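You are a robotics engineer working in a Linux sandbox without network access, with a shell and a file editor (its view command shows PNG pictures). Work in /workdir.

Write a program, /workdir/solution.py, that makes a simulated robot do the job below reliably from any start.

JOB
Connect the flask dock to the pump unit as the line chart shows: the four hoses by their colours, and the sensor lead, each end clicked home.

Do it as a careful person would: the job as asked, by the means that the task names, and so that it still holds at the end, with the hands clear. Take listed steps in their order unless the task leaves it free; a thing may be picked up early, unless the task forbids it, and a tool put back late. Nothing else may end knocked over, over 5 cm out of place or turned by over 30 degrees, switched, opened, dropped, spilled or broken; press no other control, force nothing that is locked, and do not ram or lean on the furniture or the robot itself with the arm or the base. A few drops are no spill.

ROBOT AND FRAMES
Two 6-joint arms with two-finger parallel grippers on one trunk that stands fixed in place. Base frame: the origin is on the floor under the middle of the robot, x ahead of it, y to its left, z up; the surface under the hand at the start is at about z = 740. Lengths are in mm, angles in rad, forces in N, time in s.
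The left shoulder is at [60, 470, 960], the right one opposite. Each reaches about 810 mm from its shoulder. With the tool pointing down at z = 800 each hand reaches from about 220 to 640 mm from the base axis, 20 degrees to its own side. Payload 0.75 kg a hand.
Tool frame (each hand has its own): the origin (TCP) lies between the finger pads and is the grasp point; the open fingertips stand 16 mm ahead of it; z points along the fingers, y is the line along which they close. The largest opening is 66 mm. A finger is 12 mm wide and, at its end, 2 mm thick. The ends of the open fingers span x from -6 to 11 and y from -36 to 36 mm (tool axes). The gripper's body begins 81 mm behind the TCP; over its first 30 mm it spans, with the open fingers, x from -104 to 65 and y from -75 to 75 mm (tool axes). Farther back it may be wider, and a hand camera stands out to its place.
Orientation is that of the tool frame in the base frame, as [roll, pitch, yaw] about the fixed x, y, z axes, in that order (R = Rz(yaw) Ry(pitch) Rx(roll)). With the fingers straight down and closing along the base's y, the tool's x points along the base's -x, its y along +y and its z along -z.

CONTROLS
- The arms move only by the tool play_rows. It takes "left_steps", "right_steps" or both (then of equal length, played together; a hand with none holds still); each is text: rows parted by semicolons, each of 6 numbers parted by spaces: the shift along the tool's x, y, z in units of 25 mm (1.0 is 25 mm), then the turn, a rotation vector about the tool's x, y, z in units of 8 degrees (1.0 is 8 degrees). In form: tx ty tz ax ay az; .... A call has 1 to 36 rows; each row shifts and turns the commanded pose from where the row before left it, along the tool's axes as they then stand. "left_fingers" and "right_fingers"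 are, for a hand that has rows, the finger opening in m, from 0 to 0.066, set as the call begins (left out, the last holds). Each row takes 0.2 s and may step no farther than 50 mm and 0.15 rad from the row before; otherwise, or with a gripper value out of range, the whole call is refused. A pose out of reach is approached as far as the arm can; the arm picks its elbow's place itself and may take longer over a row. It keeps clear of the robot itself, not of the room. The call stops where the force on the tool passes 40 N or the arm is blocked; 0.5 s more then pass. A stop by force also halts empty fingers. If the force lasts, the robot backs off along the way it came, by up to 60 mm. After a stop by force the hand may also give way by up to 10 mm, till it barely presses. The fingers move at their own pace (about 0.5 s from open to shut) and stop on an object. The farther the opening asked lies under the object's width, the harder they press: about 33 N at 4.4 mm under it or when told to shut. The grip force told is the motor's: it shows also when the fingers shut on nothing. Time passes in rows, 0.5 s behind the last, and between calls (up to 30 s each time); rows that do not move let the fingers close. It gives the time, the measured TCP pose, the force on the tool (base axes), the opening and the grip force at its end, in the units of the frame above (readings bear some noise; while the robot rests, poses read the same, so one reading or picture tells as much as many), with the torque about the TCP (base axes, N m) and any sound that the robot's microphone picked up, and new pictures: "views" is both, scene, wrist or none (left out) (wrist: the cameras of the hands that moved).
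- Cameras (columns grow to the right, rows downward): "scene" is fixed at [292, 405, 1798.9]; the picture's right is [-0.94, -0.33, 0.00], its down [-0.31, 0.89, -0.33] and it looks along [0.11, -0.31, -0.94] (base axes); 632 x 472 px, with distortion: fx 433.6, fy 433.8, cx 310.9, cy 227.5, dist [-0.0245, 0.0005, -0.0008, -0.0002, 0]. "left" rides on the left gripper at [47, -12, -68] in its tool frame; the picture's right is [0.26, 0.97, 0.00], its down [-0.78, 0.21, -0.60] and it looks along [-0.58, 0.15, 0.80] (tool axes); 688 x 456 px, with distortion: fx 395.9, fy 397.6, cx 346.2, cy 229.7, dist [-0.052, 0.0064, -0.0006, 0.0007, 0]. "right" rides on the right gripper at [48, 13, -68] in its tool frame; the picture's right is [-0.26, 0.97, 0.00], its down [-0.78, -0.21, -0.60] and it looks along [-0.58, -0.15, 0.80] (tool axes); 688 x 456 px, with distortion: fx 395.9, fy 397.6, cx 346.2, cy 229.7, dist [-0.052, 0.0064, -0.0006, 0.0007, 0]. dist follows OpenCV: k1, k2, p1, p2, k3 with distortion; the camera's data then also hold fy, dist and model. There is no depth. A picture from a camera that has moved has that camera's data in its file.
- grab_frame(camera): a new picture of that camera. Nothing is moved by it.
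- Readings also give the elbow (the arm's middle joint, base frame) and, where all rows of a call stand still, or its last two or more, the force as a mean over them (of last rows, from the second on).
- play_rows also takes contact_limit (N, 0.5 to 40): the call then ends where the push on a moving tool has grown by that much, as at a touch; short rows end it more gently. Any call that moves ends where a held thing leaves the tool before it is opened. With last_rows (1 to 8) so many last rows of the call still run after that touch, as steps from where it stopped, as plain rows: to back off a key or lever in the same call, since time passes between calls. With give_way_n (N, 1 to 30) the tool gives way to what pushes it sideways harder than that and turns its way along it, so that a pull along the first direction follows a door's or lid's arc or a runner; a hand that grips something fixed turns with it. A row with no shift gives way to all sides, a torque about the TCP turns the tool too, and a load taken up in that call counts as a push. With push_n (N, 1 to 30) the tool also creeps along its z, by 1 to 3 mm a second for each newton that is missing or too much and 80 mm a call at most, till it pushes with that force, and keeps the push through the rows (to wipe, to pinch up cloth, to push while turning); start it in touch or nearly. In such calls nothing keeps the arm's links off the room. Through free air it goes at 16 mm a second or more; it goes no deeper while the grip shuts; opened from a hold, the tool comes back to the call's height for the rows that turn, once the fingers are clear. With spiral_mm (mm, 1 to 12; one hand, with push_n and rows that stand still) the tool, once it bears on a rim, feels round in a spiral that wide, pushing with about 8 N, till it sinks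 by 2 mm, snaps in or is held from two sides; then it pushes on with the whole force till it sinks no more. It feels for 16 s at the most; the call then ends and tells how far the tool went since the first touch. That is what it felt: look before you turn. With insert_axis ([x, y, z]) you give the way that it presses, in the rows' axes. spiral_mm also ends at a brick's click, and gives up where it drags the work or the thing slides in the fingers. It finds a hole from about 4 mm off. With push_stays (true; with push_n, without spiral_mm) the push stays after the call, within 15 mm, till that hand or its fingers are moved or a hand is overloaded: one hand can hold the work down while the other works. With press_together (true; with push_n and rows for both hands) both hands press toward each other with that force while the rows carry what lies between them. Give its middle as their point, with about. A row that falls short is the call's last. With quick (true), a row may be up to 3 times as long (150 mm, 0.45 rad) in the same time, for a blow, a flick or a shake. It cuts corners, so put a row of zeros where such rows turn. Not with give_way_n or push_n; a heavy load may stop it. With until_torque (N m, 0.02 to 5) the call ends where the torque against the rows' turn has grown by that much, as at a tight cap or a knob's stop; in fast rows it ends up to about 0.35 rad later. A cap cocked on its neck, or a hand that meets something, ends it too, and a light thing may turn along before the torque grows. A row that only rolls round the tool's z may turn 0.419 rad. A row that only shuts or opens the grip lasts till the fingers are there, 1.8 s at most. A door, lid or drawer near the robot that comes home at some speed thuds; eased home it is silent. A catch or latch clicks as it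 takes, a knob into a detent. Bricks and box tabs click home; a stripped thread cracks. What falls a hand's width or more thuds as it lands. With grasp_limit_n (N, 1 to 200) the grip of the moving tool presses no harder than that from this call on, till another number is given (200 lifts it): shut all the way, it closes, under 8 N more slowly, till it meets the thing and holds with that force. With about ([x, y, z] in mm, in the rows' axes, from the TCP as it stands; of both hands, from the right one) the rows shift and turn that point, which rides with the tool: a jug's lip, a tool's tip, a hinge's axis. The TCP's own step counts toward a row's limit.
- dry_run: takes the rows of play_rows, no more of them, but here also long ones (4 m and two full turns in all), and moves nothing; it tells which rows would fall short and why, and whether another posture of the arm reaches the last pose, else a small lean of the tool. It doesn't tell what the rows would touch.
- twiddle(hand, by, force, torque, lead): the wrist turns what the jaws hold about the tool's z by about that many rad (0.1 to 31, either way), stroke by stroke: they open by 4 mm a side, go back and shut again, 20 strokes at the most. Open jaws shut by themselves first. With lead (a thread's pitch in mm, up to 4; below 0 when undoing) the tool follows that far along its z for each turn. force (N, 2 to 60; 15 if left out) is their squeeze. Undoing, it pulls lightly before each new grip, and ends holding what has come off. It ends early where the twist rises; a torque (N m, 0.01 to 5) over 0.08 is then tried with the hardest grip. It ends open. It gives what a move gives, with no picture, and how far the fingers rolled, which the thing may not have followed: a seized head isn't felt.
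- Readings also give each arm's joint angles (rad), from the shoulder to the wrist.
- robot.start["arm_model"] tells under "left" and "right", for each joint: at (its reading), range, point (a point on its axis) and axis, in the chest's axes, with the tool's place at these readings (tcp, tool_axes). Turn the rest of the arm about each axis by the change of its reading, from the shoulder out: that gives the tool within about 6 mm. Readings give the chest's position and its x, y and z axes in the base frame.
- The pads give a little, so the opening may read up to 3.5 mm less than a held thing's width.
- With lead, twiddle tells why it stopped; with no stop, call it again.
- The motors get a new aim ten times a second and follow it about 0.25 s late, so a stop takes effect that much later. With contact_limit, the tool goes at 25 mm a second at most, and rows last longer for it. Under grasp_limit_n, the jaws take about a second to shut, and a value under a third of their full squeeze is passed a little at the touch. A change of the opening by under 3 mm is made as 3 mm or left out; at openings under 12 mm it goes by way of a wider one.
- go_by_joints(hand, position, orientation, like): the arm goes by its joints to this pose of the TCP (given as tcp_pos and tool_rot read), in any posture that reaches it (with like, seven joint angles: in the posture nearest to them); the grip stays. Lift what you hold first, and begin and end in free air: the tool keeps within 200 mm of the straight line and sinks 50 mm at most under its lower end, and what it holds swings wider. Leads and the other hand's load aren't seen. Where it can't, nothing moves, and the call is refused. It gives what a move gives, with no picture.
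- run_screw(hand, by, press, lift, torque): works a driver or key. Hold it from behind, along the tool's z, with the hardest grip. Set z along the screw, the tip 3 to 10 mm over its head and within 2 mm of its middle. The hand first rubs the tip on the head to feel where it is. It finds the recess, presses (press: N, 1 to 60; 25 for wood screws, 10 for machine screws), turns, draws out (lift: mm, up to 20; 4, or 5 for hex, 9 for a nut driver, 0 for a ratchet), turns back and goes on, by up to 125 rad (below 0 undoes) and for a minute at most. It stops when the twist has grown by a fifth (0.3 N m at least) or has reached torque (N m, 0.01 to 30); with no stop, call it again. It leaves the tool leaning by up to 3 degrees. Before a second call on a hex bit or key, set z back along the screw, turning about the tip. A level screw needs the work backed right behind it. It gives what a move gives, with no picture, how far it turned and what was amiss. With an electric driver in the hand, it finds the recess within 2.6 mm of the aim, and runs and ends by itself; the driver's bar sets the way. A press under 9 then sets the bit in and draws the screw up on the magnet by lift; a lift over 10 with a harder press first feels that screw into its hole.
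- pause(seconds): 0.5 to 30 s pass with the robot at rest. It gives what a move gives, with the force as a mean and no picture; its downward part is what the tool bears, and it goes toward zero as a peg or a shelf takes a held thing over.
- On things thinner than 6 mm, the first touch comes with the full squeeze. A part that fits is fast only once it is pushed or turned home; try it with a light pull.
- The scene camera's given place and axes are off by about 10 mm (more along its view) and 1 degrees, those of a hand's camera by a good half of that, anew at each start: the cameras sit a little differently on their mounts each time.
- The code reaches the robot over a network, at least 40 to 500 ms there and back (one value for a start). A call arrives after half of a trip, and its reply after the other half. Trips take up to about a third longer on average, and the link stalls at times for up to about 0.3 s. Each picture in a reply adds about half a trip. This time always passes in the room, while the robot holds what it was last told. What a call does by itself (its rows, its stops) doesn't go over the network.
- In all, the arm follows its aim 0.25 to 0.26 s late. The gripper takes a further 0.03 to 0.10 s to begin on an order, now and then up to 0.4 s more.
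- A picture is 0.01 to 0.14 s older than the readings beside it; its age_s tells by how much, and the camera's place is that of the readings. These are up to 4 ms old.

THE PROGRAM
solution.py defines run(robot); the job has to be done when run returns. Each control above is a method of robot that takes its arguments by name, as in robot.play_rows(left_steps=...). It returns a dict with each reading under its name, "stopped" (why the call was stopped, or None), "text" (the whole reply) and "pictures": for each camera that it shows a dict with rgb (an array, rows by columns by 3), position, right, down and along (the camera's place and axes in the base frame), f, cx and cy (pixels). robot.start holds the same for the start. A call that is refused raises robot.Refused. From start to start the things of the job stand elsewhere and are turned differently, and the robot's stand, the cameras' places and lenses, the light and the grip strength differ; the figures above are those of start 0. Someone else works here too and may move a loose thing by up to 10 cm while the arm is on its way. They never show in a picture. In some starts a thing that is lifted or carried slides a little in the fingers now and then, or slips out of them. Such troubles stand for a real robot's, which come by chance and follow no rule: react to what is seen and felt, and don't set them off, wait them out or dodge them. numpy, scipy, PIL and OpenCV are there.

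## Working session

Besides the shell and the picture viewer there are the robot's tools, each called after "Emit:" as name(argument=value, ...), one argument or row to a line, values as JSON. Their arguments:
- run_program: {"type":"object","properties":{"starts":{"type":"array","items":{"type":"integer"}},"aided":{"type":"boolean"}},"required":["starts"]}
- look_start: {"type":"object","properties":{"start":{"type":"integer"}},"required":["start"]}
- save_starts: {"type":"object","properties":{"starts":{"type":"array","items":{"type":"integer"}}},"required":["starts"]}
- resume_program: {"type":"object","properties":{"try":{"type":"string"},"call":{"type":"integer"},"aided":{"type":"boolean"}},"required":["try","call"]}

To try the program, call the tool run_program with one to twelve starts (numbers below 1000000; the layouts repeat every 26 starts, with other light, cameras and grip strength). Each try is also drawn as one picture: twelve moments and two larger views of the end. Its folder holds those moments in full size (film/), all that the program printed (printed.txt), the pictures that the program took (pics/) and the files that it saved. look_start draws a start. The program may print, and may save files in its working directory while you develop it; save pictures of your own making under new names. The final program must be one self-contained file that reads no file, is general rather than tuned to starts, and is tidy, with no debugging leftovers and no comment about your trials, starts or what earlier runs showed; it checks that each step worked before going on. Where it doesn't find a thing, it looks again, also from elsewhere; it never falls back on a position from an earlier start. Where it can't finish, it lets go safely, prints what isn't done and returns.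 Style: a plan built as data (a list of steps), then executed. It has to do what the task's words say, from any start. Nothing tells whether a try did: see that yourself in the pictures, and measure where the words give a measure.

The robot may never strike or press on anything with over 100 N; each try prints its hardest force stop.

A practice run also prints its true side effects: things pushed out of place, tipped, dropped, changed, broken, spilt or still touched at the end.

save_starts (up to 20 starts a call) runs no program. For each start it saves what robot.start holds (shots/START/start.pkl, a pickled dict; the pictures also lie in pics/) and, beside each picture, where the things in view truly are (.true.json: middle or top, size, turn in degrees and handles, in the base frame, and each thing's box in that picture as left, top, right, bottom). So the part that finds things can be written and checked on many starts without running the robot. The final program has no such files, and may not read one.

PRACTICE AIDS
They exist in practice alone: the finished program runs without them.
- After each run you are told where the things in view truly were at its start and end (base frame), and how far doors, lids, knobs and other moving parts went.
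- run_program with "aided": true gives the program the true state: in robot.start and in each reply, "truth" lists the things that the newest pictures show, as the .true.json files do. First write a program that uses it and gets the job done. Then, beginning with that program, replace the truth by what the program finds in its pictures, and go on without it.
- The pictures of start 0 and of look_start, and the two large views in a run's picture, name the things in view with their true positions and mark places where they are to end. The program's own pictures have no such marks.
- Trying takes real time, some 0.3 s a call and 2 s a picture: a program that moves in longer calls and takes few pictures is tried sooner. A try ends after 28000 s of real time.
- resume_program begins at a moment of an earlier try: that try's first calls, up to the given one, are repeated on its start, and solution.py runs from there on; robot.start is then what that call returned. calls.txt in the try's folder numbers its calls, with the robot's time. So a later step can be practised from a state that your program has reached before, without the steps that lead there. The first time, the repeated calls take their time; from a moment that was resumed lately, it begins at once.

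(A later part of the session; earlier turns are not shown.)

View /workdir/view/l0.png

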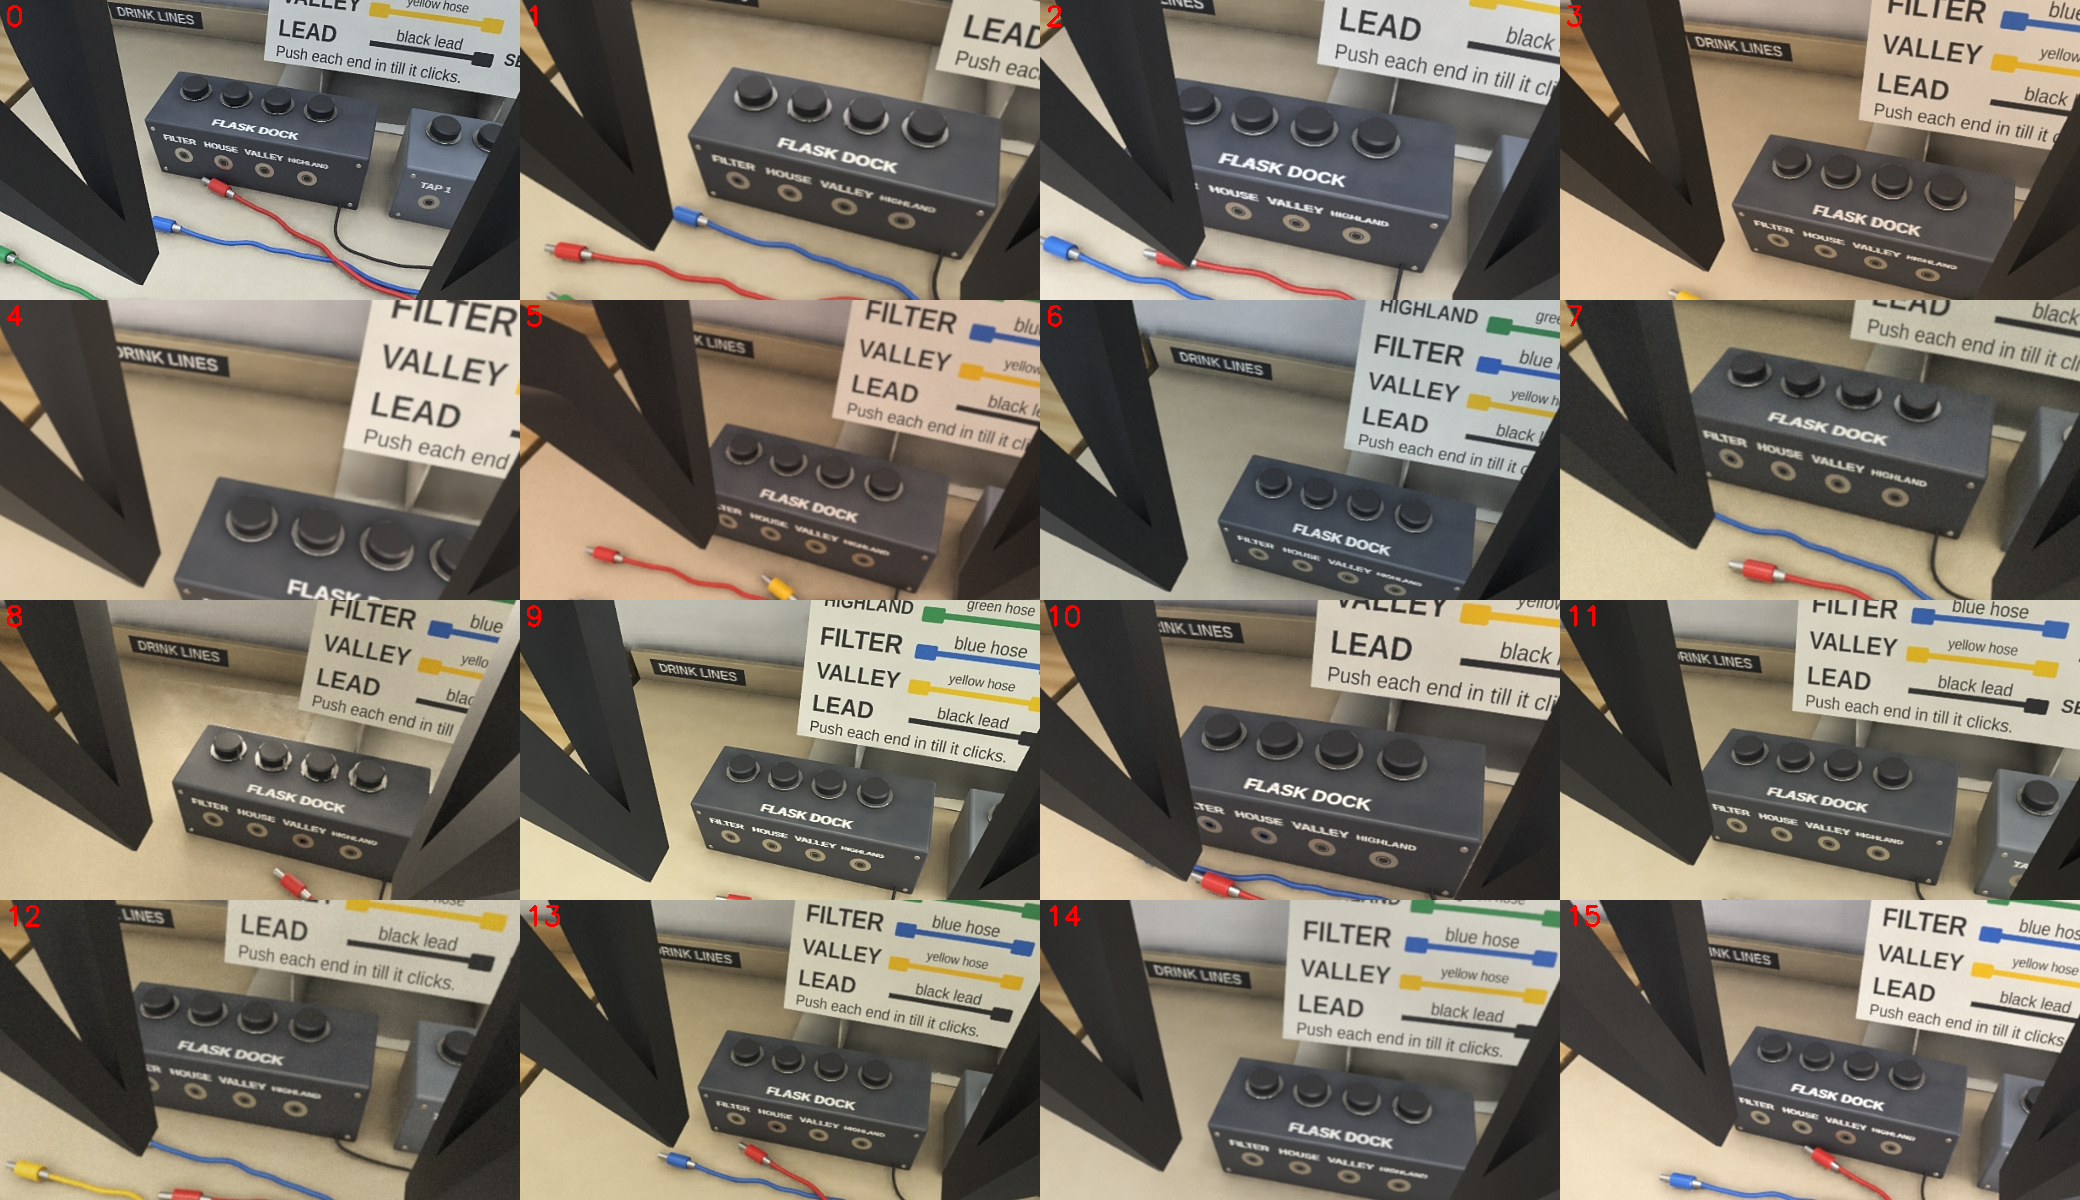

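```bash
cd /workdir; cat > stats.py <<'E'
import json,pickle,numpy as np
for i in range(26):
    th={}
    cs=[]
    for c in ['scene','left','right']:
        for t in json.load(open(f'shots/{i}/pics/000_{c}.true.json'))['things']:
            th[(t['name'],tuple(t['centre']))]=t
    s=pickle.load(open(f'shots/{i}/start.pkl','rb'))
    cs=sorted([(t['centre'][1],t['centre'][0],t['centre'][2],t['yaw'],t['tilt']) for t in th.values() if t['name']=='hose coupling'])
    lead=[t for t in th.values() if t['name']=='sensor lead']
    plug=[t for t in th.values() if t['name']=='sensor plug']
    anchor=max(lead[0]['corners'],key=lambda c:c[1]) if lead else None
    L=s['pictures']['left']
    print(i,' '.join(f'({x:.0f},{y:.0f},{z:.0f},{(yw+90)%180-90:.0f})' for y,x,z,yw,tl in cs),'| plug',[int(v) for v in plug[0]['centre']] if plug else None,'anc',[int(v) for v in anchor],L['rgb'].shape[:2],L['f'], {t['name'] for t in th.values()}-{'hose coupling','sensor lead','sensor plug','red hose','green hose','blue hose','yellow hose'})
E
python3 stats.py
```

```text
0 (358,-299,748,-13) (340,-292,748,-1) (450,-283,748,2) (548,263,748,-18) (273,293,748,10) (472,311,748,-1) (382,486,748,-9) | plug [503, -301, 747] anc [560, 98, 754] (456, 688) 395.9 set()
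1 (300,-337,748,0) (430,-278,748,-1) (238,-211,748,-46) (479,-180,748,4) (301,256,748,-2) (476,312,748,-3) (349,372,748,-3) (401,408,748,6) | plug [460, -352, 747] anc [510, 48, 754] (456, 688) 395.9 set()
2 (392,-275,750,52) (485,-230,748,-1) (327,-102,749,-11) (274,-82,748,2) (242,289,749,13) (466,364,748,1) (450,476,748,-9) (344,501,748,6) | plug [447, -242, 747] anc [510, 148, 754] (456, 688) 395.9 {'line chart'}
3 (277,-280,748,-8) (377,-147,748,-1) (484,-113,748,3) (265,-64,748,-14) (332,311,748,-6) (429,444,748,-16) (353,463,748,22) (283,529,748,1) | plug [438, -156, 747] anc [510, 148, 754] (456, 688) 395.9 set()
4 (344,-294,748,-5) (378,-177,748,16) (417,-177,749,-47) (430,-84,748,-3) (268,295,748,10) (342,416,748,5) (412,418,748,2) (464,510,748,-4) | plug [437, -156, 747] anc [510, 148, 754] (456, 688) 395.9 {'line chart'}
5 (415,-256,748,-2) (259,-96,748,-9) (483,-50,748,12) (372,-17,749,16) (463,328,749,-7) (225,497,748,6) (369,528,748,-2) (438,551,748,3) | plug [469, -215, 747] anc [510, 198, 754] (456, 688) 395.9 set()
6 (391,-168,748,1) (265,-106,748,-9) (489,-73,748,19) (328,-15,748,-4) (369,424,748,-5) (229,487,748,6) (421,518,748,8) (349,578,748,1) | plug [487, -147, 747] anc [510, 248, 754] (456, 688) 395.9 set()
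7 (342,-338,748,-13) (261,-312,748,-8) (412,-234,748,9) (272,-219,748,-4) (420,250,748,-4) (223,281,748,6) (471,357,748,-4) (302,374,748,0) | plug [427, -306, 747] anc [510, 98, 754] (456, 688) 395.9 set()
8 (418,-371,748,0) (486,-365,748,-4) (231,-288,748,-11) (400,-270,748,11) (472,202,749,68) (385,218,748,15) (218,306,748,4) (285,313,748,17) | plug [479, -295, 747] anc [510, 98, 754] (456, 688) 395.9 set()
9 (492,-260,748,0) (336,-204,748,-1) (407,-128,751,8) (324,-49,748,-8) (443,331,748,4) (328,390,748,4) (384,460,748,10) (281,544,748,6) | plug [414, -232, 747] anc [510, 148, 754] (456, 688) 395.9 set()
10 (392,-243,748,-10) (348,-198,748,5) (492,-178,748,19) (240,-136,748,-11) (469,346,748,-8) (286,393,748,9) (482,416,748,2) (225,458,748,4) | plug [467, -297, 747] anc [510, 148, 754] (456, 688) 395.9 {'line chart'}
11 (334,-261,748,40) (269,-244,748,-5) (347,-120,748,-3) (483,-77,749,9) (427,326,748,-8) (279,349,749,-74) (264,452,748,4) (348,474,748,-1) | plug [436, -282, 747] anc [510, 148, 754] (456, 688) 395.9 set()
12 (391,-306,748,-4) (370,-214,748,-13) (352,-131,748,-13) (267,-126,748,-19) (404,286,748,5) (460,371,748,-3) (397,460,748,0) (342,464,748,-5) | plug [466, -294, 747] anc [510, 148, 754] (456, 688) 395.9 set()
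13 (385,-248,748,-12) (421,-164,748,-7) (324,-132,748,-5) (265,-109,748,-9) (485,331,749,66) (452,429,748,-3) (356,461,748,0) (237,485,748,5) | plug [436, -271, 747] anc [510, 148, 754] (456, 688) 395.9 set()
14 (292,-266,748,11) (360,-264,748,-12) (301,-156,748,5) (265,-106,748,-20) (401,318,748,-9) (452,323,748,-10) (293,438,748,-1) (349,482,748,-6) | plug [420, -246, 747] anc [510, 148, 754] (456, 688) 395.9 set()
15 (350,-291,748,0) (282,-250,748,-3) (495,-157,748,3) (245,-83,748,-18) (497,278,749,-32) (296,344,748,2) (418,432,748,7) (302,508,748,-3) | plug [472, -264, 747] anc [510, 148, 754] (456, 688) 395.9 set()
16 (333,-381,750,58) (386,-241,748,-18) (228,-229,750,86) (317,-161,749,2) (360,205,750,-67) (473,341,748,5) (341,353,750,65) (283,427,749,9) | plug [431, -394, 747] anc [510, 48, 754] (456, 688) 395.9 set()
17 (349,-272,748,-20) (286,-247,748,4) (323,-96,748,-14) (493,-91,749,-9) (393,320,748,-3) (226,344,748,9) (444,487,748,-1) (298,497,748,5) | plug [419, -228, 747] anc [510, 148, 754] (456, 688) 395.9 set()
18 (320,-335,748,-7) (235,-255,748,-12) (302,-210,748,-1) (383,-175,748,11) (362,258,748,-5) (238,339,748,2) (299,384,748,3) (374,418,748,2) | plug [426, -335, 747] anc [510, 98, 754] (456, 688) 395.9 set()
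19 (310,-289,748,-7) (250,-281,748,-16) (477,-83,748,7) (271,-36,749,83) (344,304,748,-4) (268,313,748,1) (393,505,749,2) (450,526,748,-12) | plug [444, -274, 747] anc [510, 148, 754] (456, 688) 395.9 set()
20 (254,-368,748,-5) (222,-201,748,-12) (408,-189,748,-3) (344,-143,748,1) (379,213,748,-18) (217,393,748,3) (374,404,748,5) (338,448,748,-2) | plug [431, -285, 747] anc [510, 98, 754] (456, 688) 395.9 set()
21 (338,-267,748,-11) (292,-243,748,5) (502,-226,748,13) (425,-83,748,2) (322,327,748,4) (222,347,748,10) (451,366,748,6) (375,509,748,4) | plug [456, -294, 747] anc [510, 148, 754] (456, 688) 395.9 set()
22 (306,-271,748,-8) (491,-241,748,12) (409,-207,748,-2) (360,321,748,-6) (463,353,748,4) (413,387,748,3) (259,438,748,1) | plug [447, -286, 747] anc [510, 148, 754] (456, 688) 395.9 {'line chart'}
23 (359,-317,748,-4) (491,-221,748,1) (227,-200,748,-32) (396,-198,748,-13) (275,268,748,-1) (381,347,748,15) (475,373,749,-22) (512,384,748,-14) | plug [423, -344, 747] anc [510, 98, 754] (456, 688) 395.9 set()
24 (250,-390,748,-5) (340,-360,748,0) (408,-250,748,6) (278,-186,748,-17) (272,204,748,-3) (329,234,748,4) (480,339,748,-6) (306,408,748,0) | plug [487, -380, 747] anc [510, 48, 754] (456, 688) 395.9 set()
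25 (354,-281,748,2) (543,-244,748,2) (419,-225,748,2) (267,-211,748,-16) (440,301,748,-21) (492,348,748,4) (367,367,748,13) (309,382,748,-2) | plug [504, -268, 747] anc [560, 148, 754] (456, 688) 395.9 set()
```

```bash
cd /workdir; python3 - <<'E'
import pickle,numpy as np
from scipy.spatial.transform import Rotation as Ro
for i in range(0,26,2):
    s=pickle.load(open(f'shots/{i}/start.pkl','rb'))
    out=[]
    for h in ['left','right']:
        R=Ro.from_euler('xyz',s[h+'_tool_rot']).as_matrix();p=np.array(s[h+'_tcp_pos'])
        c=s['pictures'][h]
        out.append((np.round(R.T@(c['position']-p),1).tolist(),np.round(R.T@c['along'],3).tolist(),c['f'],c['cx'],c['cy'],float(c['dist'][0])))
    print(i,out, s['arm_model']['left']['point'][1])
E
```

```text
0 [([47.0, -12.7, -66.3], [-0.577, 0.153, 0.803], 395.9, 346.2, 229.7, -0.052), ([48.0, 13.6, -68.3], [-0.577, -0.152, 0.803], 395.9, 346.2, 229.7, -0.052)] [60.0, 470.0, 0.0]
2 [([47.2, -12.6, -65.8], [-0.577, 0.152, 0.803], 395.9, 346.2, 229.7, -0.052), ([48.3, 13.9, -68.3], [-0.577, -0.153, 0.802], 395.9, 346.2, 229.7, -0.052)] [60.0, 470.0, 0.0]
4 [([47.5, -12.8, -66.0], [-0.578, 0.153, 0.802], 395.9, 346.2, 229.7, -0.052), ([47.0, 13.5, -66.6], [-0.577, -0.153, 0.802], 395.9, 346.2, 229.7, -0.052)] [60.0, 470.0, 0.0]
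6 [([46.8, -12.7, -66.1], [-0.577, 0.153, 0.802], 395.9, 346.2, 229.7, -0.052), ([48.3, 14.0, -68.3], [-0.576, -0.153, 0.803], 395.9, 346.2, 229.7, -0.052)] [60.0, 470.0, 0.0]
8 [([47.0, -12.6, -66.1], [-0.576, 0.155, 0.802], 395.9, 346.2, 229.7, -0.052), ([48.2, 13.8, -68.2], [-0.576, -0.151, 0.803], 395.9, 346.2, 229.7, -0.052)] [60.0, 470.0, 0.0]
10 [([47.1, -12.7, -66.1], [-0.577, 0.154, 0.802], 395.9, 346.2, 229.7, -0.052), ([48.3, 13.9, -68.1], [-0.578, -0.151, 0.802], 395.9, 346.2, 229.7, -0.052)] [60.0, 470.0, 0.0]
12 [([47.1, -12.7, -66.0], [-0.577, 0.153, 0.802], 395.9, 346.2, 229.7, -0.052), ([48.3, 14.0, -68.2], [-0.577, -0.152, 0.802], 395.9, 346.2, 229.7, -0.052)] [60.0, 470.0, 0.0]
14 [([47.3, -12.6, -66.3], [-0.578, 0.153, 0.802], 395.9, 346.2, 229.7, -0.052), ([48.3, 14.0, -68.2], [-0.578, -0.154, 0.802], 395.9, 346.2, 229.7, -0.052)] [60.0, 470.0, 0.0]
16 [([47.3, -12.8, -66.3], [-0.577, 0.155, 0.802], 395.9, 346.2, 229.7, -0.052), ([48.5, 13.8, -68.2], [-0.577, -0.151, 0.803], 395.9, 346.2, 229.7, -0.052)] [60.0, 470.0, 0.0]
18 [([47.2, -12.3, -65.9], [-0.576, 0.154, 0.802], 395.9, 346.2, 229.7, -0.052), ([48.4, 13.9, -68.3], [-0.577, -0.15, 0.803], 395.9, 346.2, 229.7, -0.052)] [60.0, 470.0, 0.0]
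20 [([47.2, -12.7, -66.0], [-0.577, 0.151, 0.803], 395.9, 346.2, 229.7, -0.052), ([48.2, 13.9, -68.3], [-0.577, -0.152, 0.803], 395.9, 346.2, 229.7, -0.052)] [60.0, 470.0, 0.0]
22 [([47.5, -12.6, -66.1], [-0.577, 0.152, 0.802], 395.9, 346.2, 229.7, -0.052), ([48.2, 14.0, -68.3], [-0.577, -0.153, 0.802], 395.9, 346.2, 229.7, -0.052)] [60.0, 470.0, 0.0]
24 [([47.1, -12.6, -65.8], [-0.578, 0.153, 0.802], 395.9, 346.2, 229.7, -0.052), ([48.0, 13.8, -68.3], [-0.576, -0.152, 0.803], 395.9, 346.2, 229.7, -0.052)] [60.0, 470.0, 0.0]
```

```bash
cd /workdir; mkdir -p dev; cat > dev/base.py <<'E'
import numpy as np, pickle, math, cv2
from scipy.spatial.transform import Rotation as Ro
LOG=[]
def pose_of(r,h):
    return np.array(r[h+'_tcp_pos'],float), Ro.from_euler('xyz',r[h+'_tool_rot']).as_matrix()
DOWN=np.diag([-1.,1,-1])
def ori(yaw=0,pitch=0):
    return Ro.from_euler('z',yaw,degrees=True).as_matrix()@Ro.from_euler('y',pitch,degrees=True).as_matrix()@DOWN
class Rig:
    def __init__(s,robot):
        s.robot=robot; s.r=robot.start
        s.cmd={h:pose_of(s.r,h) for h in('left','right')}
        s.n=0
    def rows(s,h,p,R,step=35,turn=0.13,nmin=1):
        p0,R0=s.cmd[h]; p=np.array(p,float)
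        rv=Ro.from_matrix(R0.T@R).as_rotvec()
        n=max(nmin,int(np.ceil(np.linalg.norm(p-p0)/step)),int(np.ceil(np.linalg.norm(rv)/turn)))
        out=[]
        for i in range(n):
            Ri=R0@Ro.from_rotvec(rv*i/n).as_matrix()
            out.append(np.r_[Ri.T@(p-p0)/n/25, np.degrees(rv/n)/8])
        return out
    def play(s,h,rows,fingers=None,tag='',**kw):
        a={h+'_steps':'; '.join(' '.join('%.4f'%v for v in r) for r in rows)}
        if fingers is not None: a[h+'_fingers']=fingers/1000
        s.r=r=s.robot.play_rows(**a,**kw)
        s.note(h,tag)
        return r
    def note(s,h,tag=''):
        r=s.r; s.n+=1
        p,R=pose_of(r,h); pc,Rc=s.cmd[h]
        print(s.n,tag,h,'t',r['clock'],'p',p,'err',np.round(p-pc,1),'rot',np.round(np.degrees(Ro.from_matrix(R@Rc.T).as_rotvec()),1),'F',r[h+'_ft_force'],'op',r[h+'_opening'],r[h+'_grip_force'],r['stopped'],{k:v for k,v in r.items() if k not in s.robot.start and k!='truth'})
        LOG.append(dict(tag=tag,hand=h,cmd=s.cmd[h],r=r))
    def go(s,h,p,R,fingers=None,still=0,step=35,tag='',**kw):
        rows=s.rows(h,p,R,step)+[np.zeros(6)]*still
        s.cmd[h]=(np.array(p,float),R)
        return s.play(h,rows,fingers,tag,**kw)
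def save():
    pickle.dump(LOG,open('log.pkl','wb'))
E
cat dev/base.py > solution.py; cat >> solution.py <<'E'
def run(robot):
    g=Rig(robot)
    print([m for m in dir(robot) if not m.startswith('_')])
    g.note('left','start')
    for k in range(2): g.play('left',[np.zeros(6)]*2,tag='zero')
    print(g.r['text'])
    g.go('right',[330,-330,1000],ori(0),tag='away')
    for op in (66,40,17,0):
        g.go('left',[400,200,900],ori(0),fingers=op,still=4,views='wrist',tag='op%d'%op)
    print(g.r['text'])
    for p in ([450,200,830],[480,200,800],[480,250,800],[480,150,800]):
        g.go('left',p,ori(0),fingers=66,views='wrist',tag='near')
    g.go('left',[480,200,800],ori(0),fingers=17,still=3,views='both',tag='near')
    g.go('left',[350,330,950],ori(0),fingers=66)
    for op in (66,40,17,0):
        g.go('right',[400,-120,900],ori(0),fingers=op,still=4,views='wrist',tag='op%d'%op)
    for p in ([450,-120,830],[480,-120,800],[480,-70,800],[480,-170,800]):
        g.go('right',p,ori(0),fingers=66,views='wrist',tag='near')
    g.go('right',[400,-120,950],ori(0),views='both')
    save()
E
```

```text
(no output)
```

Emit:
run_program(
  starts=[0],
  aided=true,
)

```text
start 0: the program ran to its end; ended at 40 s after 22 calls; force stops 0; side effects: none; picture: runs/004_start0/film.png
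truly, at the start (base frame, mm): red hose middle [445.0, -16.0, 745.0]; hose coupling middle [548.0, 263.0, 748.0], turned 162.0 degrees; hose coupling middle [358.0, -299.0, 748.0], turned -13.0 degrees; green hose middle [344.0, 193.0, 745.0]; hose coupling middle [382.0, 486.0, 748.0], turned -9.0 degrees; blue hose middle [463.0, 14.0, 743.0]; hose coupling middle [472.0, 311.0, 748.0], turned 179.0 degrees; hose coupling middle [450.0, -283.0, 748.0], turned -178.0 degrees; yellow hose middle [305.0, 0.0, 743.0]; hose coupling middle [273.0, 293.0, 748.0], turned -170.0 degrees; hose coupling middle [340.0, -292.0, 748.0], turned -1.0 degrees; sensor lead middle [504.0, -68.0, 743.0]; sensor plug middle [503.0, -301.0, 747.0], turned -174.0 degrees
truly, at the end (base frame, mm): red hose middle [445.0, -16.0, 745.0]; hose coupling middle [548.0, 263.0, 748.0], turned 162.0 degrees; hose coupling middle [358.0, -299.0, 748.0], turned -13.0 degrees; green hose middle [344.0, 193.0, 745.0]; hose coupling middle [382.0, 486.0, 748.0], turned -9.0 degrees; hose coupling middle [261.0, -89.0, 749.0], turned -164.0 degrees; blue hose middle [463.0, 14.0, 743.0]; hose coupling middle [472.0, 311.0, 748.0], turned 179.0 degrees; hose coupling middle [450.0, -283.0, 748.0], turned -178.0 degrees; yellow hose middle [305.0, 0.0, 743.0]; hose coupling middle [340.0, -292.0, 748.0], turned -1.0 degrees; sensor lead middle [504.0, -68.0, 743.0]; sensor plug middle [503.0, -301.0, 747.0], turned -174.0 degrees; line chart middle [820.0, 37.0, 918.0], turned -89.0 degrees
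8 199.2 785.9] err [ -4.2  -0.8 -14.1] rot [ 0.5  1.9 -0.2] F [7.6, -5.0, -2.4] op 16.9 0.1 None {'left_mean force': [6.99, -4.98, -2.34], 'right_mean force': [4.57, 2.53, 0.77], "left joints allow a turn about the tool's z of": [3.491, -2.443]}
14  left t 22.9 p [353.  326.4 944.5] err [ 3.  -3.6 -5.5] rot [-0.5  0.7 -0.3] F [4.7, -3.6, -0.6] op 66.1 0.1 None {"left joints allow a turn about the tool's z of": [3.491, -2.618]}
15 op66 right t 25.8 p [ 399.4 -120.6  903.5] err [-0.6 -0.6  3.5] rot [ 0.5 -0.1 -0. ] F [-4.7, -5.5, -0.3] op 66.1 0.0 None {'left_mean force': [4.65, -2.88, -0.74], 'right_mean force': [-4.5, -4.87, -0.75], "right joints allow a turn about the tool's z of": [2.269, -3.84]}
16 op40 right t 27.9 p [ 399.6 -120.7  903.6] err [-0.4 -0.7  3.6] rot [ 0.1 -0.  -0. ] F [-1.9, -2.6, 1.1] op 40.0 0.1 None {'left_mean force': [4.63, -2.55, -0.78], 'right_mean force': [-3.28, -3.79, 0.04], "right joints allow a turn about the tool's z of": [2.269, -3.84]}
17 op17 right t 29.9 p [ 399.5 -120.5  903.6] err [-0.5 -0.5  3.6] rot [ 0.1 -0.  -0. ] F [-2.2, -2.8, 0.2] op 16.9 0.0 None {'left_mean force': [4.72, -2.88, -0.8], 'right_mean force': [-2.6, -2.88, 0.45], "right joints allow a turn about the tool's z of": [2.269, -3.84]}
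18 op0 right t 32.0 p [ 399.5 -120.5  903.6] err [-0.5 -0.5  3.6] rot [ 0.2 -0.  -0. ] F [-0.8, -1.6, 1.0] op 0.0 26.0 None {'left_mean force': [4.73, -2.91, -0.79], 'right_mean force': [-1.65, -1.72, 0.56], "right joints allow a turn about the tool's z of": [2.269, -3.84]}
19 near right t 33.5 p [ 447.5 -120.6  833.9] err [-2.5 -0.6  3.9] rot [ 0.1  0.1 -0. ] F [-6.0, -4.6, 1.3] op 66.1 0.1 None {"right joints allow a turn about the tool's z of": [2.269, -3.665]}
20 near right t 34.8 p [ 479.5 -118.7  803.2] err [-0.5  1.3  3.2] rot [ 0.4 -0.3 -0. ] F [-5.8, -6.2, -0.4] op 66.1 0.2 None {"right joints allow a turn about the tool's z of": [2.269, -3.665]}
21 near right t 36.0 p [480.3 -70.5 803.6] err [ 0.3 -0.5  3.6] rot [ 0.3 -0.2  0.1] F [-8.0, -7.3, 0.1] op 66.1 0.0 None {"right joints allow a turn about the tool's z of": [2.269, -3.665]}
22 near right t 37.5 p [ 476.7 -170.1  785.6] err [ -3.3  -0.1 -14.4] rot [-0.8  1.5 -0. ] F [7.0, 5.0, -2.5] op 66.1 0.1 None {"right joints allow a turn about the tool's z of": [2.443, -3.665]}
23  right t 39.5 p [ 400.3 -121.6  932.7] err [  0.3  -1.6 -17.3] rot [-1.1  1.4 -0. ] F [0.6, 0.2, -3.5] op 66.1 0.1 None {"right joints allow a turn about the tool's z of": [2.269, -3.84]}
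```

```bash
cd /workdir; ls runs/004_start0 runs/004_start0/pics | head -60; cut -c1-260 runs/004_start0/printed.txt | head -75; cat runs/004_start0/calls.txt | cut -c1-200 | head
```

```text
runs/004_start0:
calls.txt
film
film.png
log.pkl
pics
printed.txt
solution.py

runs/004_start0/pics:
000_left.json
000_left.png
000_right.json
000_right.png
000_scene.json
000_scene.png
004_left.json
004_left.png
006_left.json
006_left.png
007_left.json
007_left.png
008_left.json
008_left.png
010_left.json
010_left.png
011_left.json
011_left.png
012_left.json
012_left.png
013_left.json
013_left.png
015_left.json
015_left.png
015_scene.json
015_scene.png
017_right.json
017_right.png
019_right.json
019_right.png
020_right.json
020_right.png
021_right.json
021_right.png
023_right.json
023_right.png
024_right.json
024_right.png
025_right.json
025_right.png
026_right.json
026_right.png
028_right.json
028_right.png
028_scene.json
028_scene.png
['Refused', 'start']
1 start left t 0.0 p [ 270.8  105.3 1074.3] err [0. 0. 0.] rot [0. 0. 0.] F [0.2, -0.3, 0.2] op 66.1 0.0 None {}
2 zero left t 1.1 p [ 270.5  105.2 1074.4] err [-0.3 -0.1  0.1] rot [-0.1  0.1  0. ] F [-0.5, 1.2, -1.8] op 66.1 0.0 None {'left_mean force': [-0.89, 1.13, -1.32], 'right_mean force': [-0.98, -0.91, -0.75], "left joints allow a turn about the tool's z of": [4.
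3 zero left t 2.2 p [ 270.5  105.2 1074.4] err [-0.3 -0.1  0.1] rot [-0.1  0.1  0. ] F [-0.6, 0.4, -0.4] op 66.1 0.1 None {'left_mean force': [-1.04, 1.53, -1.29], 'right_mean force': [-1.03, -1.29, -0.62], "left joints allow a turn about the tool's z of": [4.
clock: 2.2
left_tcp_pos: [270.5, 105.2, 1074.4]
left_tool_rot: [3.133, -0.005, -3.141]
left_ft_force: [-0.6, 0.4, -0.4]
left_mean force: [-1.04, 1.53, -1.29]
left_moment: [-0.13, -0.09, 0.02]
left_opening: 66.1
left_grip_force: 0.1
left_joint angles: [1.047, 0.227, 0.0, 1.225, 0.002, 1.7, 1.047]
left_elbow: [123.0, 361.3, 1238.9]
right_tcp_pos: [320.7, -150.2, 1053.8]
right_tool_rot: [-3.133, -0.005, -3.14]
right_ft_force: [0.0, -2.1, -0.4]
right_mean force: [-1.03, -1.29, -0.62]
right_moment: [0.11, 0.01, 0.01]
right_opening: 66.1
right_grip_force: 0.0
right_joint angles: [0.887, 0.188, 0.0, 1.349, 0.0, 1.614, 0.885]
right_elbow: [133.1, -381.0, 1243.1]
left joints allow a turn about the tool's z of: [4.014, -1.92]
chest position: [-0.0, 0.1, 959.9]
chest axes: [[1.0, 0.0, 0.0], [0.0, 1.0, 0.0], [0.0, 0.0, 1.0]]
4 away right t 4.2 p [ 330.3 -327.5  997.4] err [ 0.3  2.5 -2.6] rot [-0.1  0.9  0. ] F [4.7, 3.3, 1.8] op 66.1 0.1 None {"right joints allow a turn about the tool's z of": [2.443, -3.491]}
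5 op66 left t 7.1 p [399.4 197.4 907.3] err [-0.6 -2.6  7.3] rot [-0.7 -0.1  0. ] F [0.2, -1.4, 2.9] op 66.1 0.1 None {'left_mean force': [1.13, -0.84, 2.27], 'right_mean force': [4.51, 3.0, 1.23], "left joints allow a turn about the tool's z of": [3.665, -2.2
6 op40 left t 9.2 p [400.  197.3 906.3] err [ 0.  -2.7  6.3] rot [-0.7 -0.3 -0. ] F [1.4, -0.8, 2.8] op 40.0 0.1 None {'left_mean force': [1.42, -1.41, 2.7], 'right_mean force': [4.63, 2.8, 1.22], "left joints allow a turn about the tool's z of": [3.665, -2.26
7 op17 left t 11.2 p [399.9 197.1 906.3] err [-0.1 -2.9  6.3] rot [-0.9 -0.2  0. ] F [2.0, -2.4, 0.8] op 16.9 0.0 None {'left_mean force': [1.37, -1.3, 2.2], 'right_mean force': [4.74, 2.9, 1.22], "left joints allow a turn about the tool's z of": [3.665, -2.26
8 op0 left t 13.1 p [398.9 198.1 904.2] err [-1.1 -1.9  4.2] rot [-0.7 -0.2 -0. ] F [2.8, -0.8, 3.1] op 0.0 26.0 None {'left_mean force': [2.13, -1.98, 2.0], 'right_mean force': [4.41, 2.83, 1.2], "left joints allow a turn about the tool's z of": [3.665, -2.26
clock: 13.1
left_tcp_pos: [398.9, 198.1, 904.2]
left_tool_rot: [-3.129, 0.003, 3.141]
left_ft_force: [2.8, -0.8, 3.1]
left_mean force: [2.13, -1.98, 2.0]
left_moment: [0.05, 0.18, -0.03]
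left_opening: 0.0
left_grip_force: 26.0
left_joint angles: [0.672, 0.342, 0.0, 1.634, 0.01, 1.154, 0.667]
left_elbow: [183.0, 372.0, 1223.1]
right_tcp_pos: [330.3, -329.4, 996.7]
right_tool_rot: [3.142, -0.016, 3.14]
right_ft_force: [5.4, 2.2, 1.5]
right_mean force: [4.41, 2.83, 1.2]
right_moment: [-0.11, 0.11, 0.03]
right_opening: 66.1
right_grip_force: 0.0
right_joint angles: [0.475, -0.145, 0.0, 1.946, 0.007, 1.354, 0.475]
right_elbow: [73.9, -463.0, 1264.9]
left joints allow a turn about the tool's z of: [3.665, -2.269]
chest position: [-0.0, 0.1, 959.9]
chest axes: [[1.0, 0.0, 0.0], [0.0, 1.0, 0.0], [0.0, 0.0, 1.0]]
9 near left t 14.6 p [445.4 199.7 833.7] err [-4.6 -0.3  3.7] rot [-0.3  0.7 -0.1] F [-5.3, 4.0, 1.0] op 66.1 0.0 None {"left joints allow a turn about the tool's z of": [3.665, -2.443]}
10 near left t 15.8 p [475.9 198.4 804.3] err [-4.1 -1.6  4.3] rot [-0.3  0.8 -0.1] F [-6.3, 3.6, 1.3] op 66.1 0.0 None {"left joints allow a turn about the tool's z of": [3.491, -2.443]}
11 near left t 17.1 p [476.3 247.7 787.3] err [ -3.7  -2.3 -12.7] rot [ 0.2  2.1 -0.1] F [7.0, -3.4, -2.5] op 66.1 0.0 None {"left joints allow a turn about the tool's z of": [3.491, -2.443]}
12 near left t 18.6 p [479.6 150.7 804. ] err [-0.4  0.7  4. ] rot [-0.7  0.4 -0.1] F [-6.9, 5.4, 1.0] op 66.1 0.1 None {"left joints allow a turn about the tool's z of": [3.665, -2.269]}
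13 near left t 20.5 p [475.8 199.2 785.9] err [ -4.2  -0.8 -14.1] rot [ 0.5  1.9 -0.2] F [7.6, -5.0, -2.4] op 16.9 0.1 None {'left_mean force': [6.99, -4.98, -2.34], 'right_mean force': [4.57, 2.53, 0.77], "left joints allow a turn about the tool's z of": [3.4
14  left t 22.9 p [353.  326.4 944.5] err [ 3.  -3.6 -5.5] rot [-0.5  0.7 -0.3] F [4.7, -3.6, -0.6] op 66.1 0.1 None {"left joints allow a turn about the tool's z of": [3.491, -2.618]}
15 op66 right t 25.8 p [ 399.4 -120.6  903.5] err [-0.6 -0.6  3.5] rot [ 0.5 -0.1 -0. ] F [-4.7, -5.5, -0.3] op 66.1 0.0 None {'left_mean force': [4.65, -2.88, -0.74], 'right_mean force': [-4.5, -4.87, -0.75], "right joints allow a turn about the tool's z of":
16 op40 right t 27.9 p [ 399.6 -120.7  903.6] err [-0.4 -0.7  3.6] rot [ 0.1 -0.  -0. ] F [-1.9, -2.6, 1.1] op 40.0 0.1 None {'left_mean force': [4.63, -2.55, -0.78], 'right_mean force': [-3.28, -3.79, 0.04], "right joints allow a turn about the tool's z of": 
17 op17 right t 29.9 p [ 399.5 -120.5  903.6] err [-0.5 -0.5  3.6] rot [ 0.1 -0.  -0. ] F [-2.2, -2.8, 0.2] op 16.9 0.0 None {'left_mean force': [4.72, -2.88, -0.8], 'right_mean force': [-2.6, -2.88, 0.45], "right joints allow a turn about the tool's z of": [2
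18 op0 right t 32.0 p [ 399.5 -120.5  903.6] err [-0.5 -0.5  3.6] rot [ 0.2 -0.  -0. ] F [-0.8, -1.6, 1.0] op 0.0 26.0 None {'left_mean force': [4.73, -2.91, -0.79], 'right_mean force': [-1.65, -1.72, 0.56], "right joints allow a turn about the tool's z of": [
19 near right t 33.5 p [ 447.5 -120.6  833.9] err [-2.5 -0.6  3.9] rot [ 0.1  0.1 -0. ] F [-6.0, -4.6, 1.3] op 66.1 0.1 None {"right joints allow a turn about the tool's z of": [2.269, -3.665]}
20 near right t 34.8 p [ 479.5 -118.7  803.2] err [-0.5  1.3  3.2] rot [ 0.4 -0.3 -0. ] F [-5.8, -6.2, -0.4] op 66.1 0.2 None {"right joints allow a turn about the tool's z of": [2.269, -3.665]}
21 near right t 36.0 p [480.3 -70.5 803.6] err [ 0.3 -0.5  3.6] rot [ 0.3 -0.2  0.1] F [-8.0, -7.3, 0.1] op 66.1 0.0 None {"right joints allow a turn about the tool's z of": [2.269, -3.665]}
22 near right t 37.5 p [ 476.7 -170.1  785.6] err [ -3.3  -0.1 -14.4] rot [-0.8  1.5 -0. ] F [7.0, 5.0, -2.5] op 66.1 0.1 None {"right joints allow a turn about the tool's z of": [2.443, -3.665]}
23  right t 39.5 p [ 400.3 -121.6  932.7] err [  0.3  -1.6 -17.3] rot [-1.1  1.4 -0. ] F [0.6, 0.2, -3.5] op 66.1 0.1 None {"right joints allow a turn about the tool's z of": [2.269, -3.84]}
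1 1.1 s play_rows
2 2.2 s play_rows
3 4.2 s play_rows
4 7.1 s play_rows
5 9.2 s play_rows
6 11.2 s play_rows
7 13.1 s play_rows
8 14.6 s play_rows
9 15.8 s play_rows
10 17.1 s play_rows
```

```bash
cd /workdir; cat > dev/mont.py <<'E'
import sys,cv2,numpy as np,os
def mont(files,out,cols=2,scale=1.0,flip=True,labels=None):
    ims=[]
    for k,f in enumerate(files):
        im=cv2.imread(f) if isinstance(f,str) else f
        if flip and not (isinstance(f,str) and ('scene' in f or 'film' in f)): im=im[::-1,::-1]
        im=cv2.resize(np.ascontiguousarray(im),None,fx=scale,fy=scale,interpolation=cv2.INTER_AREA if scale<1 else cv2.INTER_CUBIC)
        lab=labels[k] if labels else (os.path.basename(f)[:-4] if isinstance(f,str) else str(k))
        cv2.putText(im,lab,(3,16),0,0.55,(0,0,255),2)
        ims.append(im)
    H=max(i.shape[0] for i in ims);W=max(i.shape[1] for i in ims)
    ims=[cv2.copyMakeBorder(i,0,H-i.shape[0],0,W-i.shape[1],0) for i in ims]
    while len(ims)%cols: ims.append(np.zeros_like(ims[0]))
    cv2.imwrite(out,np.vstack([np.hstack(ims[k:k+cols]) for k in range(0,len(ims),cols)]))
if __name__=='__main__':
    d=sys.argv[1];cols=int(sys.argv[2]);sc=float(sys.argv[3])
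    mont([f'{d}/pics/{n}.png' for n in sys.argv[4:]],'view/m.png',cols,sc)
E
python3 dev/mont.py runs/004_start0 3 1 004_left 007_left 008_left 011_left 015_left 025_right
```

```text
(no output)
```

View /workdir/view/m.png

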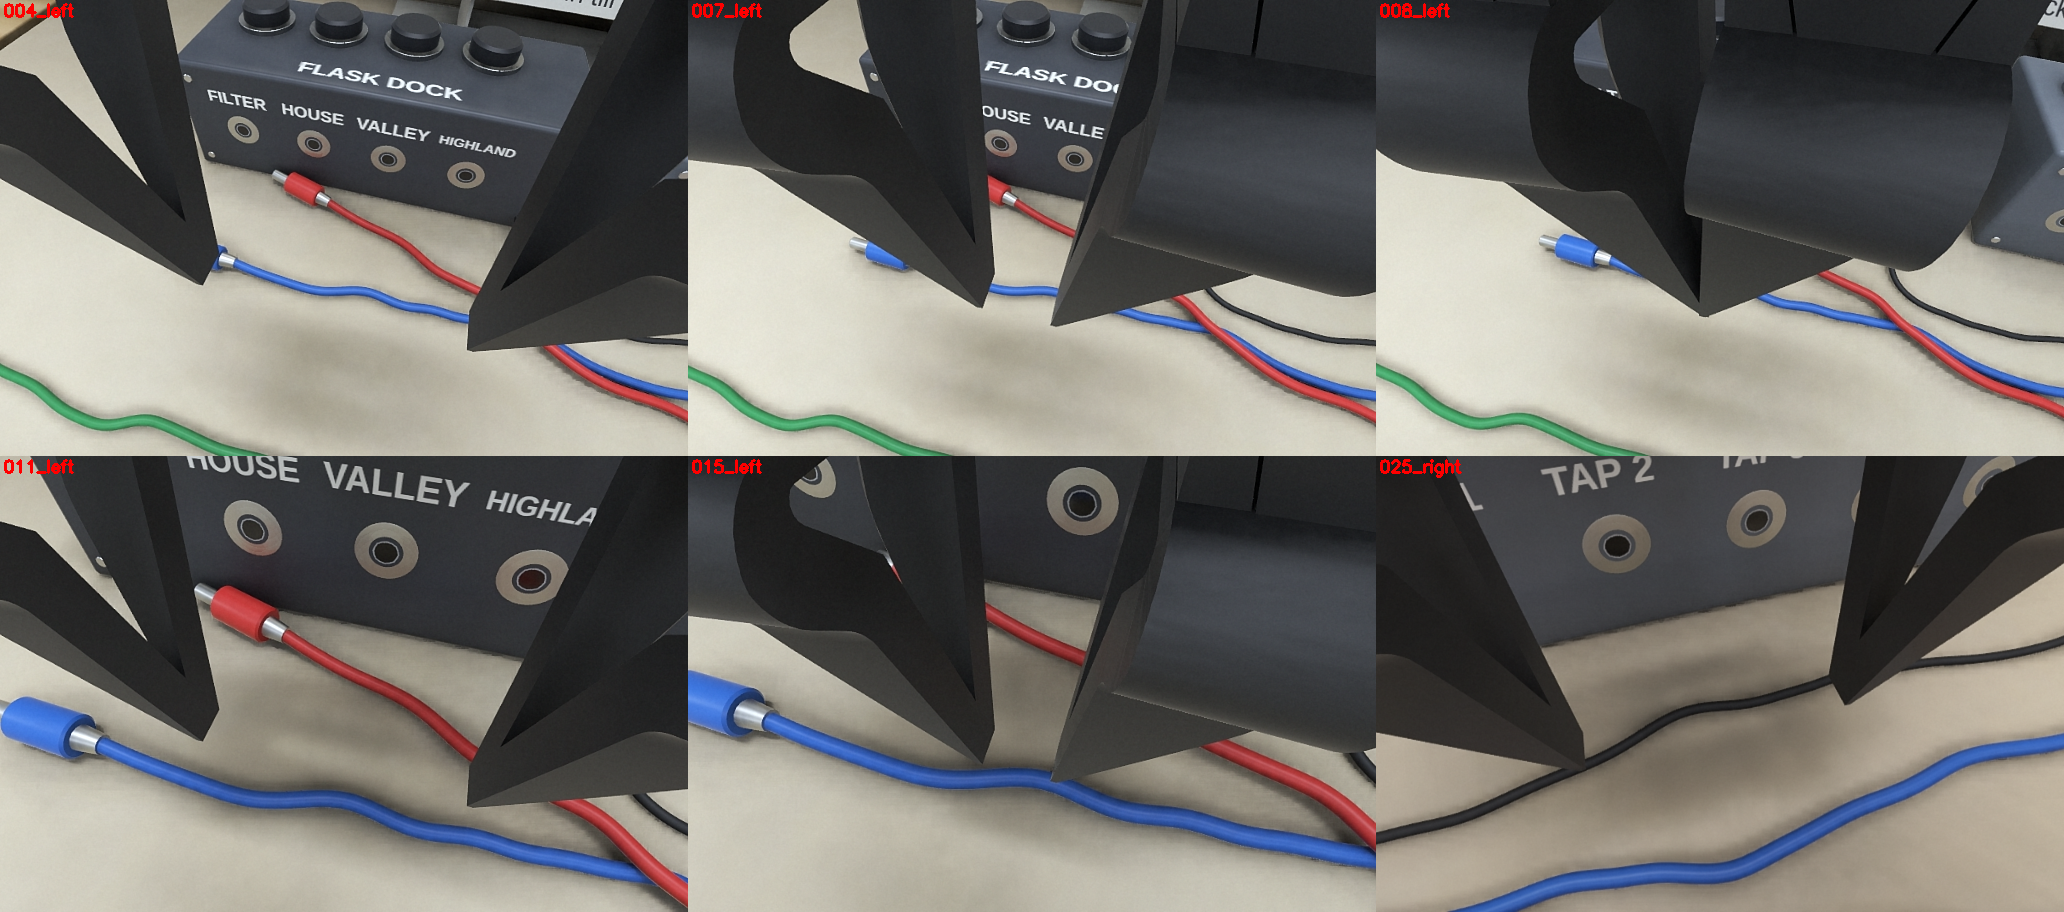

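```bash
cd /workdir; cat dev/base.py > solution.py; cat >> solution.py <<'E'
def run(robot):
    g=Rig(robot); rng=np.random.default_rng(1)
    LOG.append(dict(tag='start',hand='left',cmd=g.cmd['left'],r=robot.start))
    print(robot.dry_run(left_steps='0 0 1 0 0 0; 0 0 40 0 0 0'))
    for h,o,c in (('left','right',[440,200,850]),('right','left',[440,-120,850])):
        g.go(o,[300,400 if o=='left' else -400,1000],ori(0),tag='away')
        c=np.array(c,float)
        g.go(h,c,ori(0,-20),tag='c',still=2)
        # slow staircases
        for ax in (2,0,1):
            for d in [3]*7+[-3]*14+[3]*7:
                p=g.cmd[h][0].copy(); p[ax]+=d
                g.go(h,p,ori(0,-20),tag='stair%d'%ax)
        for k in range(30):
            g.go(h,c+rng.uniform(-25,25,3),ori(rng.uniform(-5,5),-20+rng.uniform(-5,5)),tag='rnd',still=1)
            if k%5==0:
                g.r=robot.pause(seconds=2); g.note(h,'pause')
    for l in LOG: l['r']={k:v for k,v in l['r'].items() if k!='pictures'}
    save()
E
```

```text
(no output)
```

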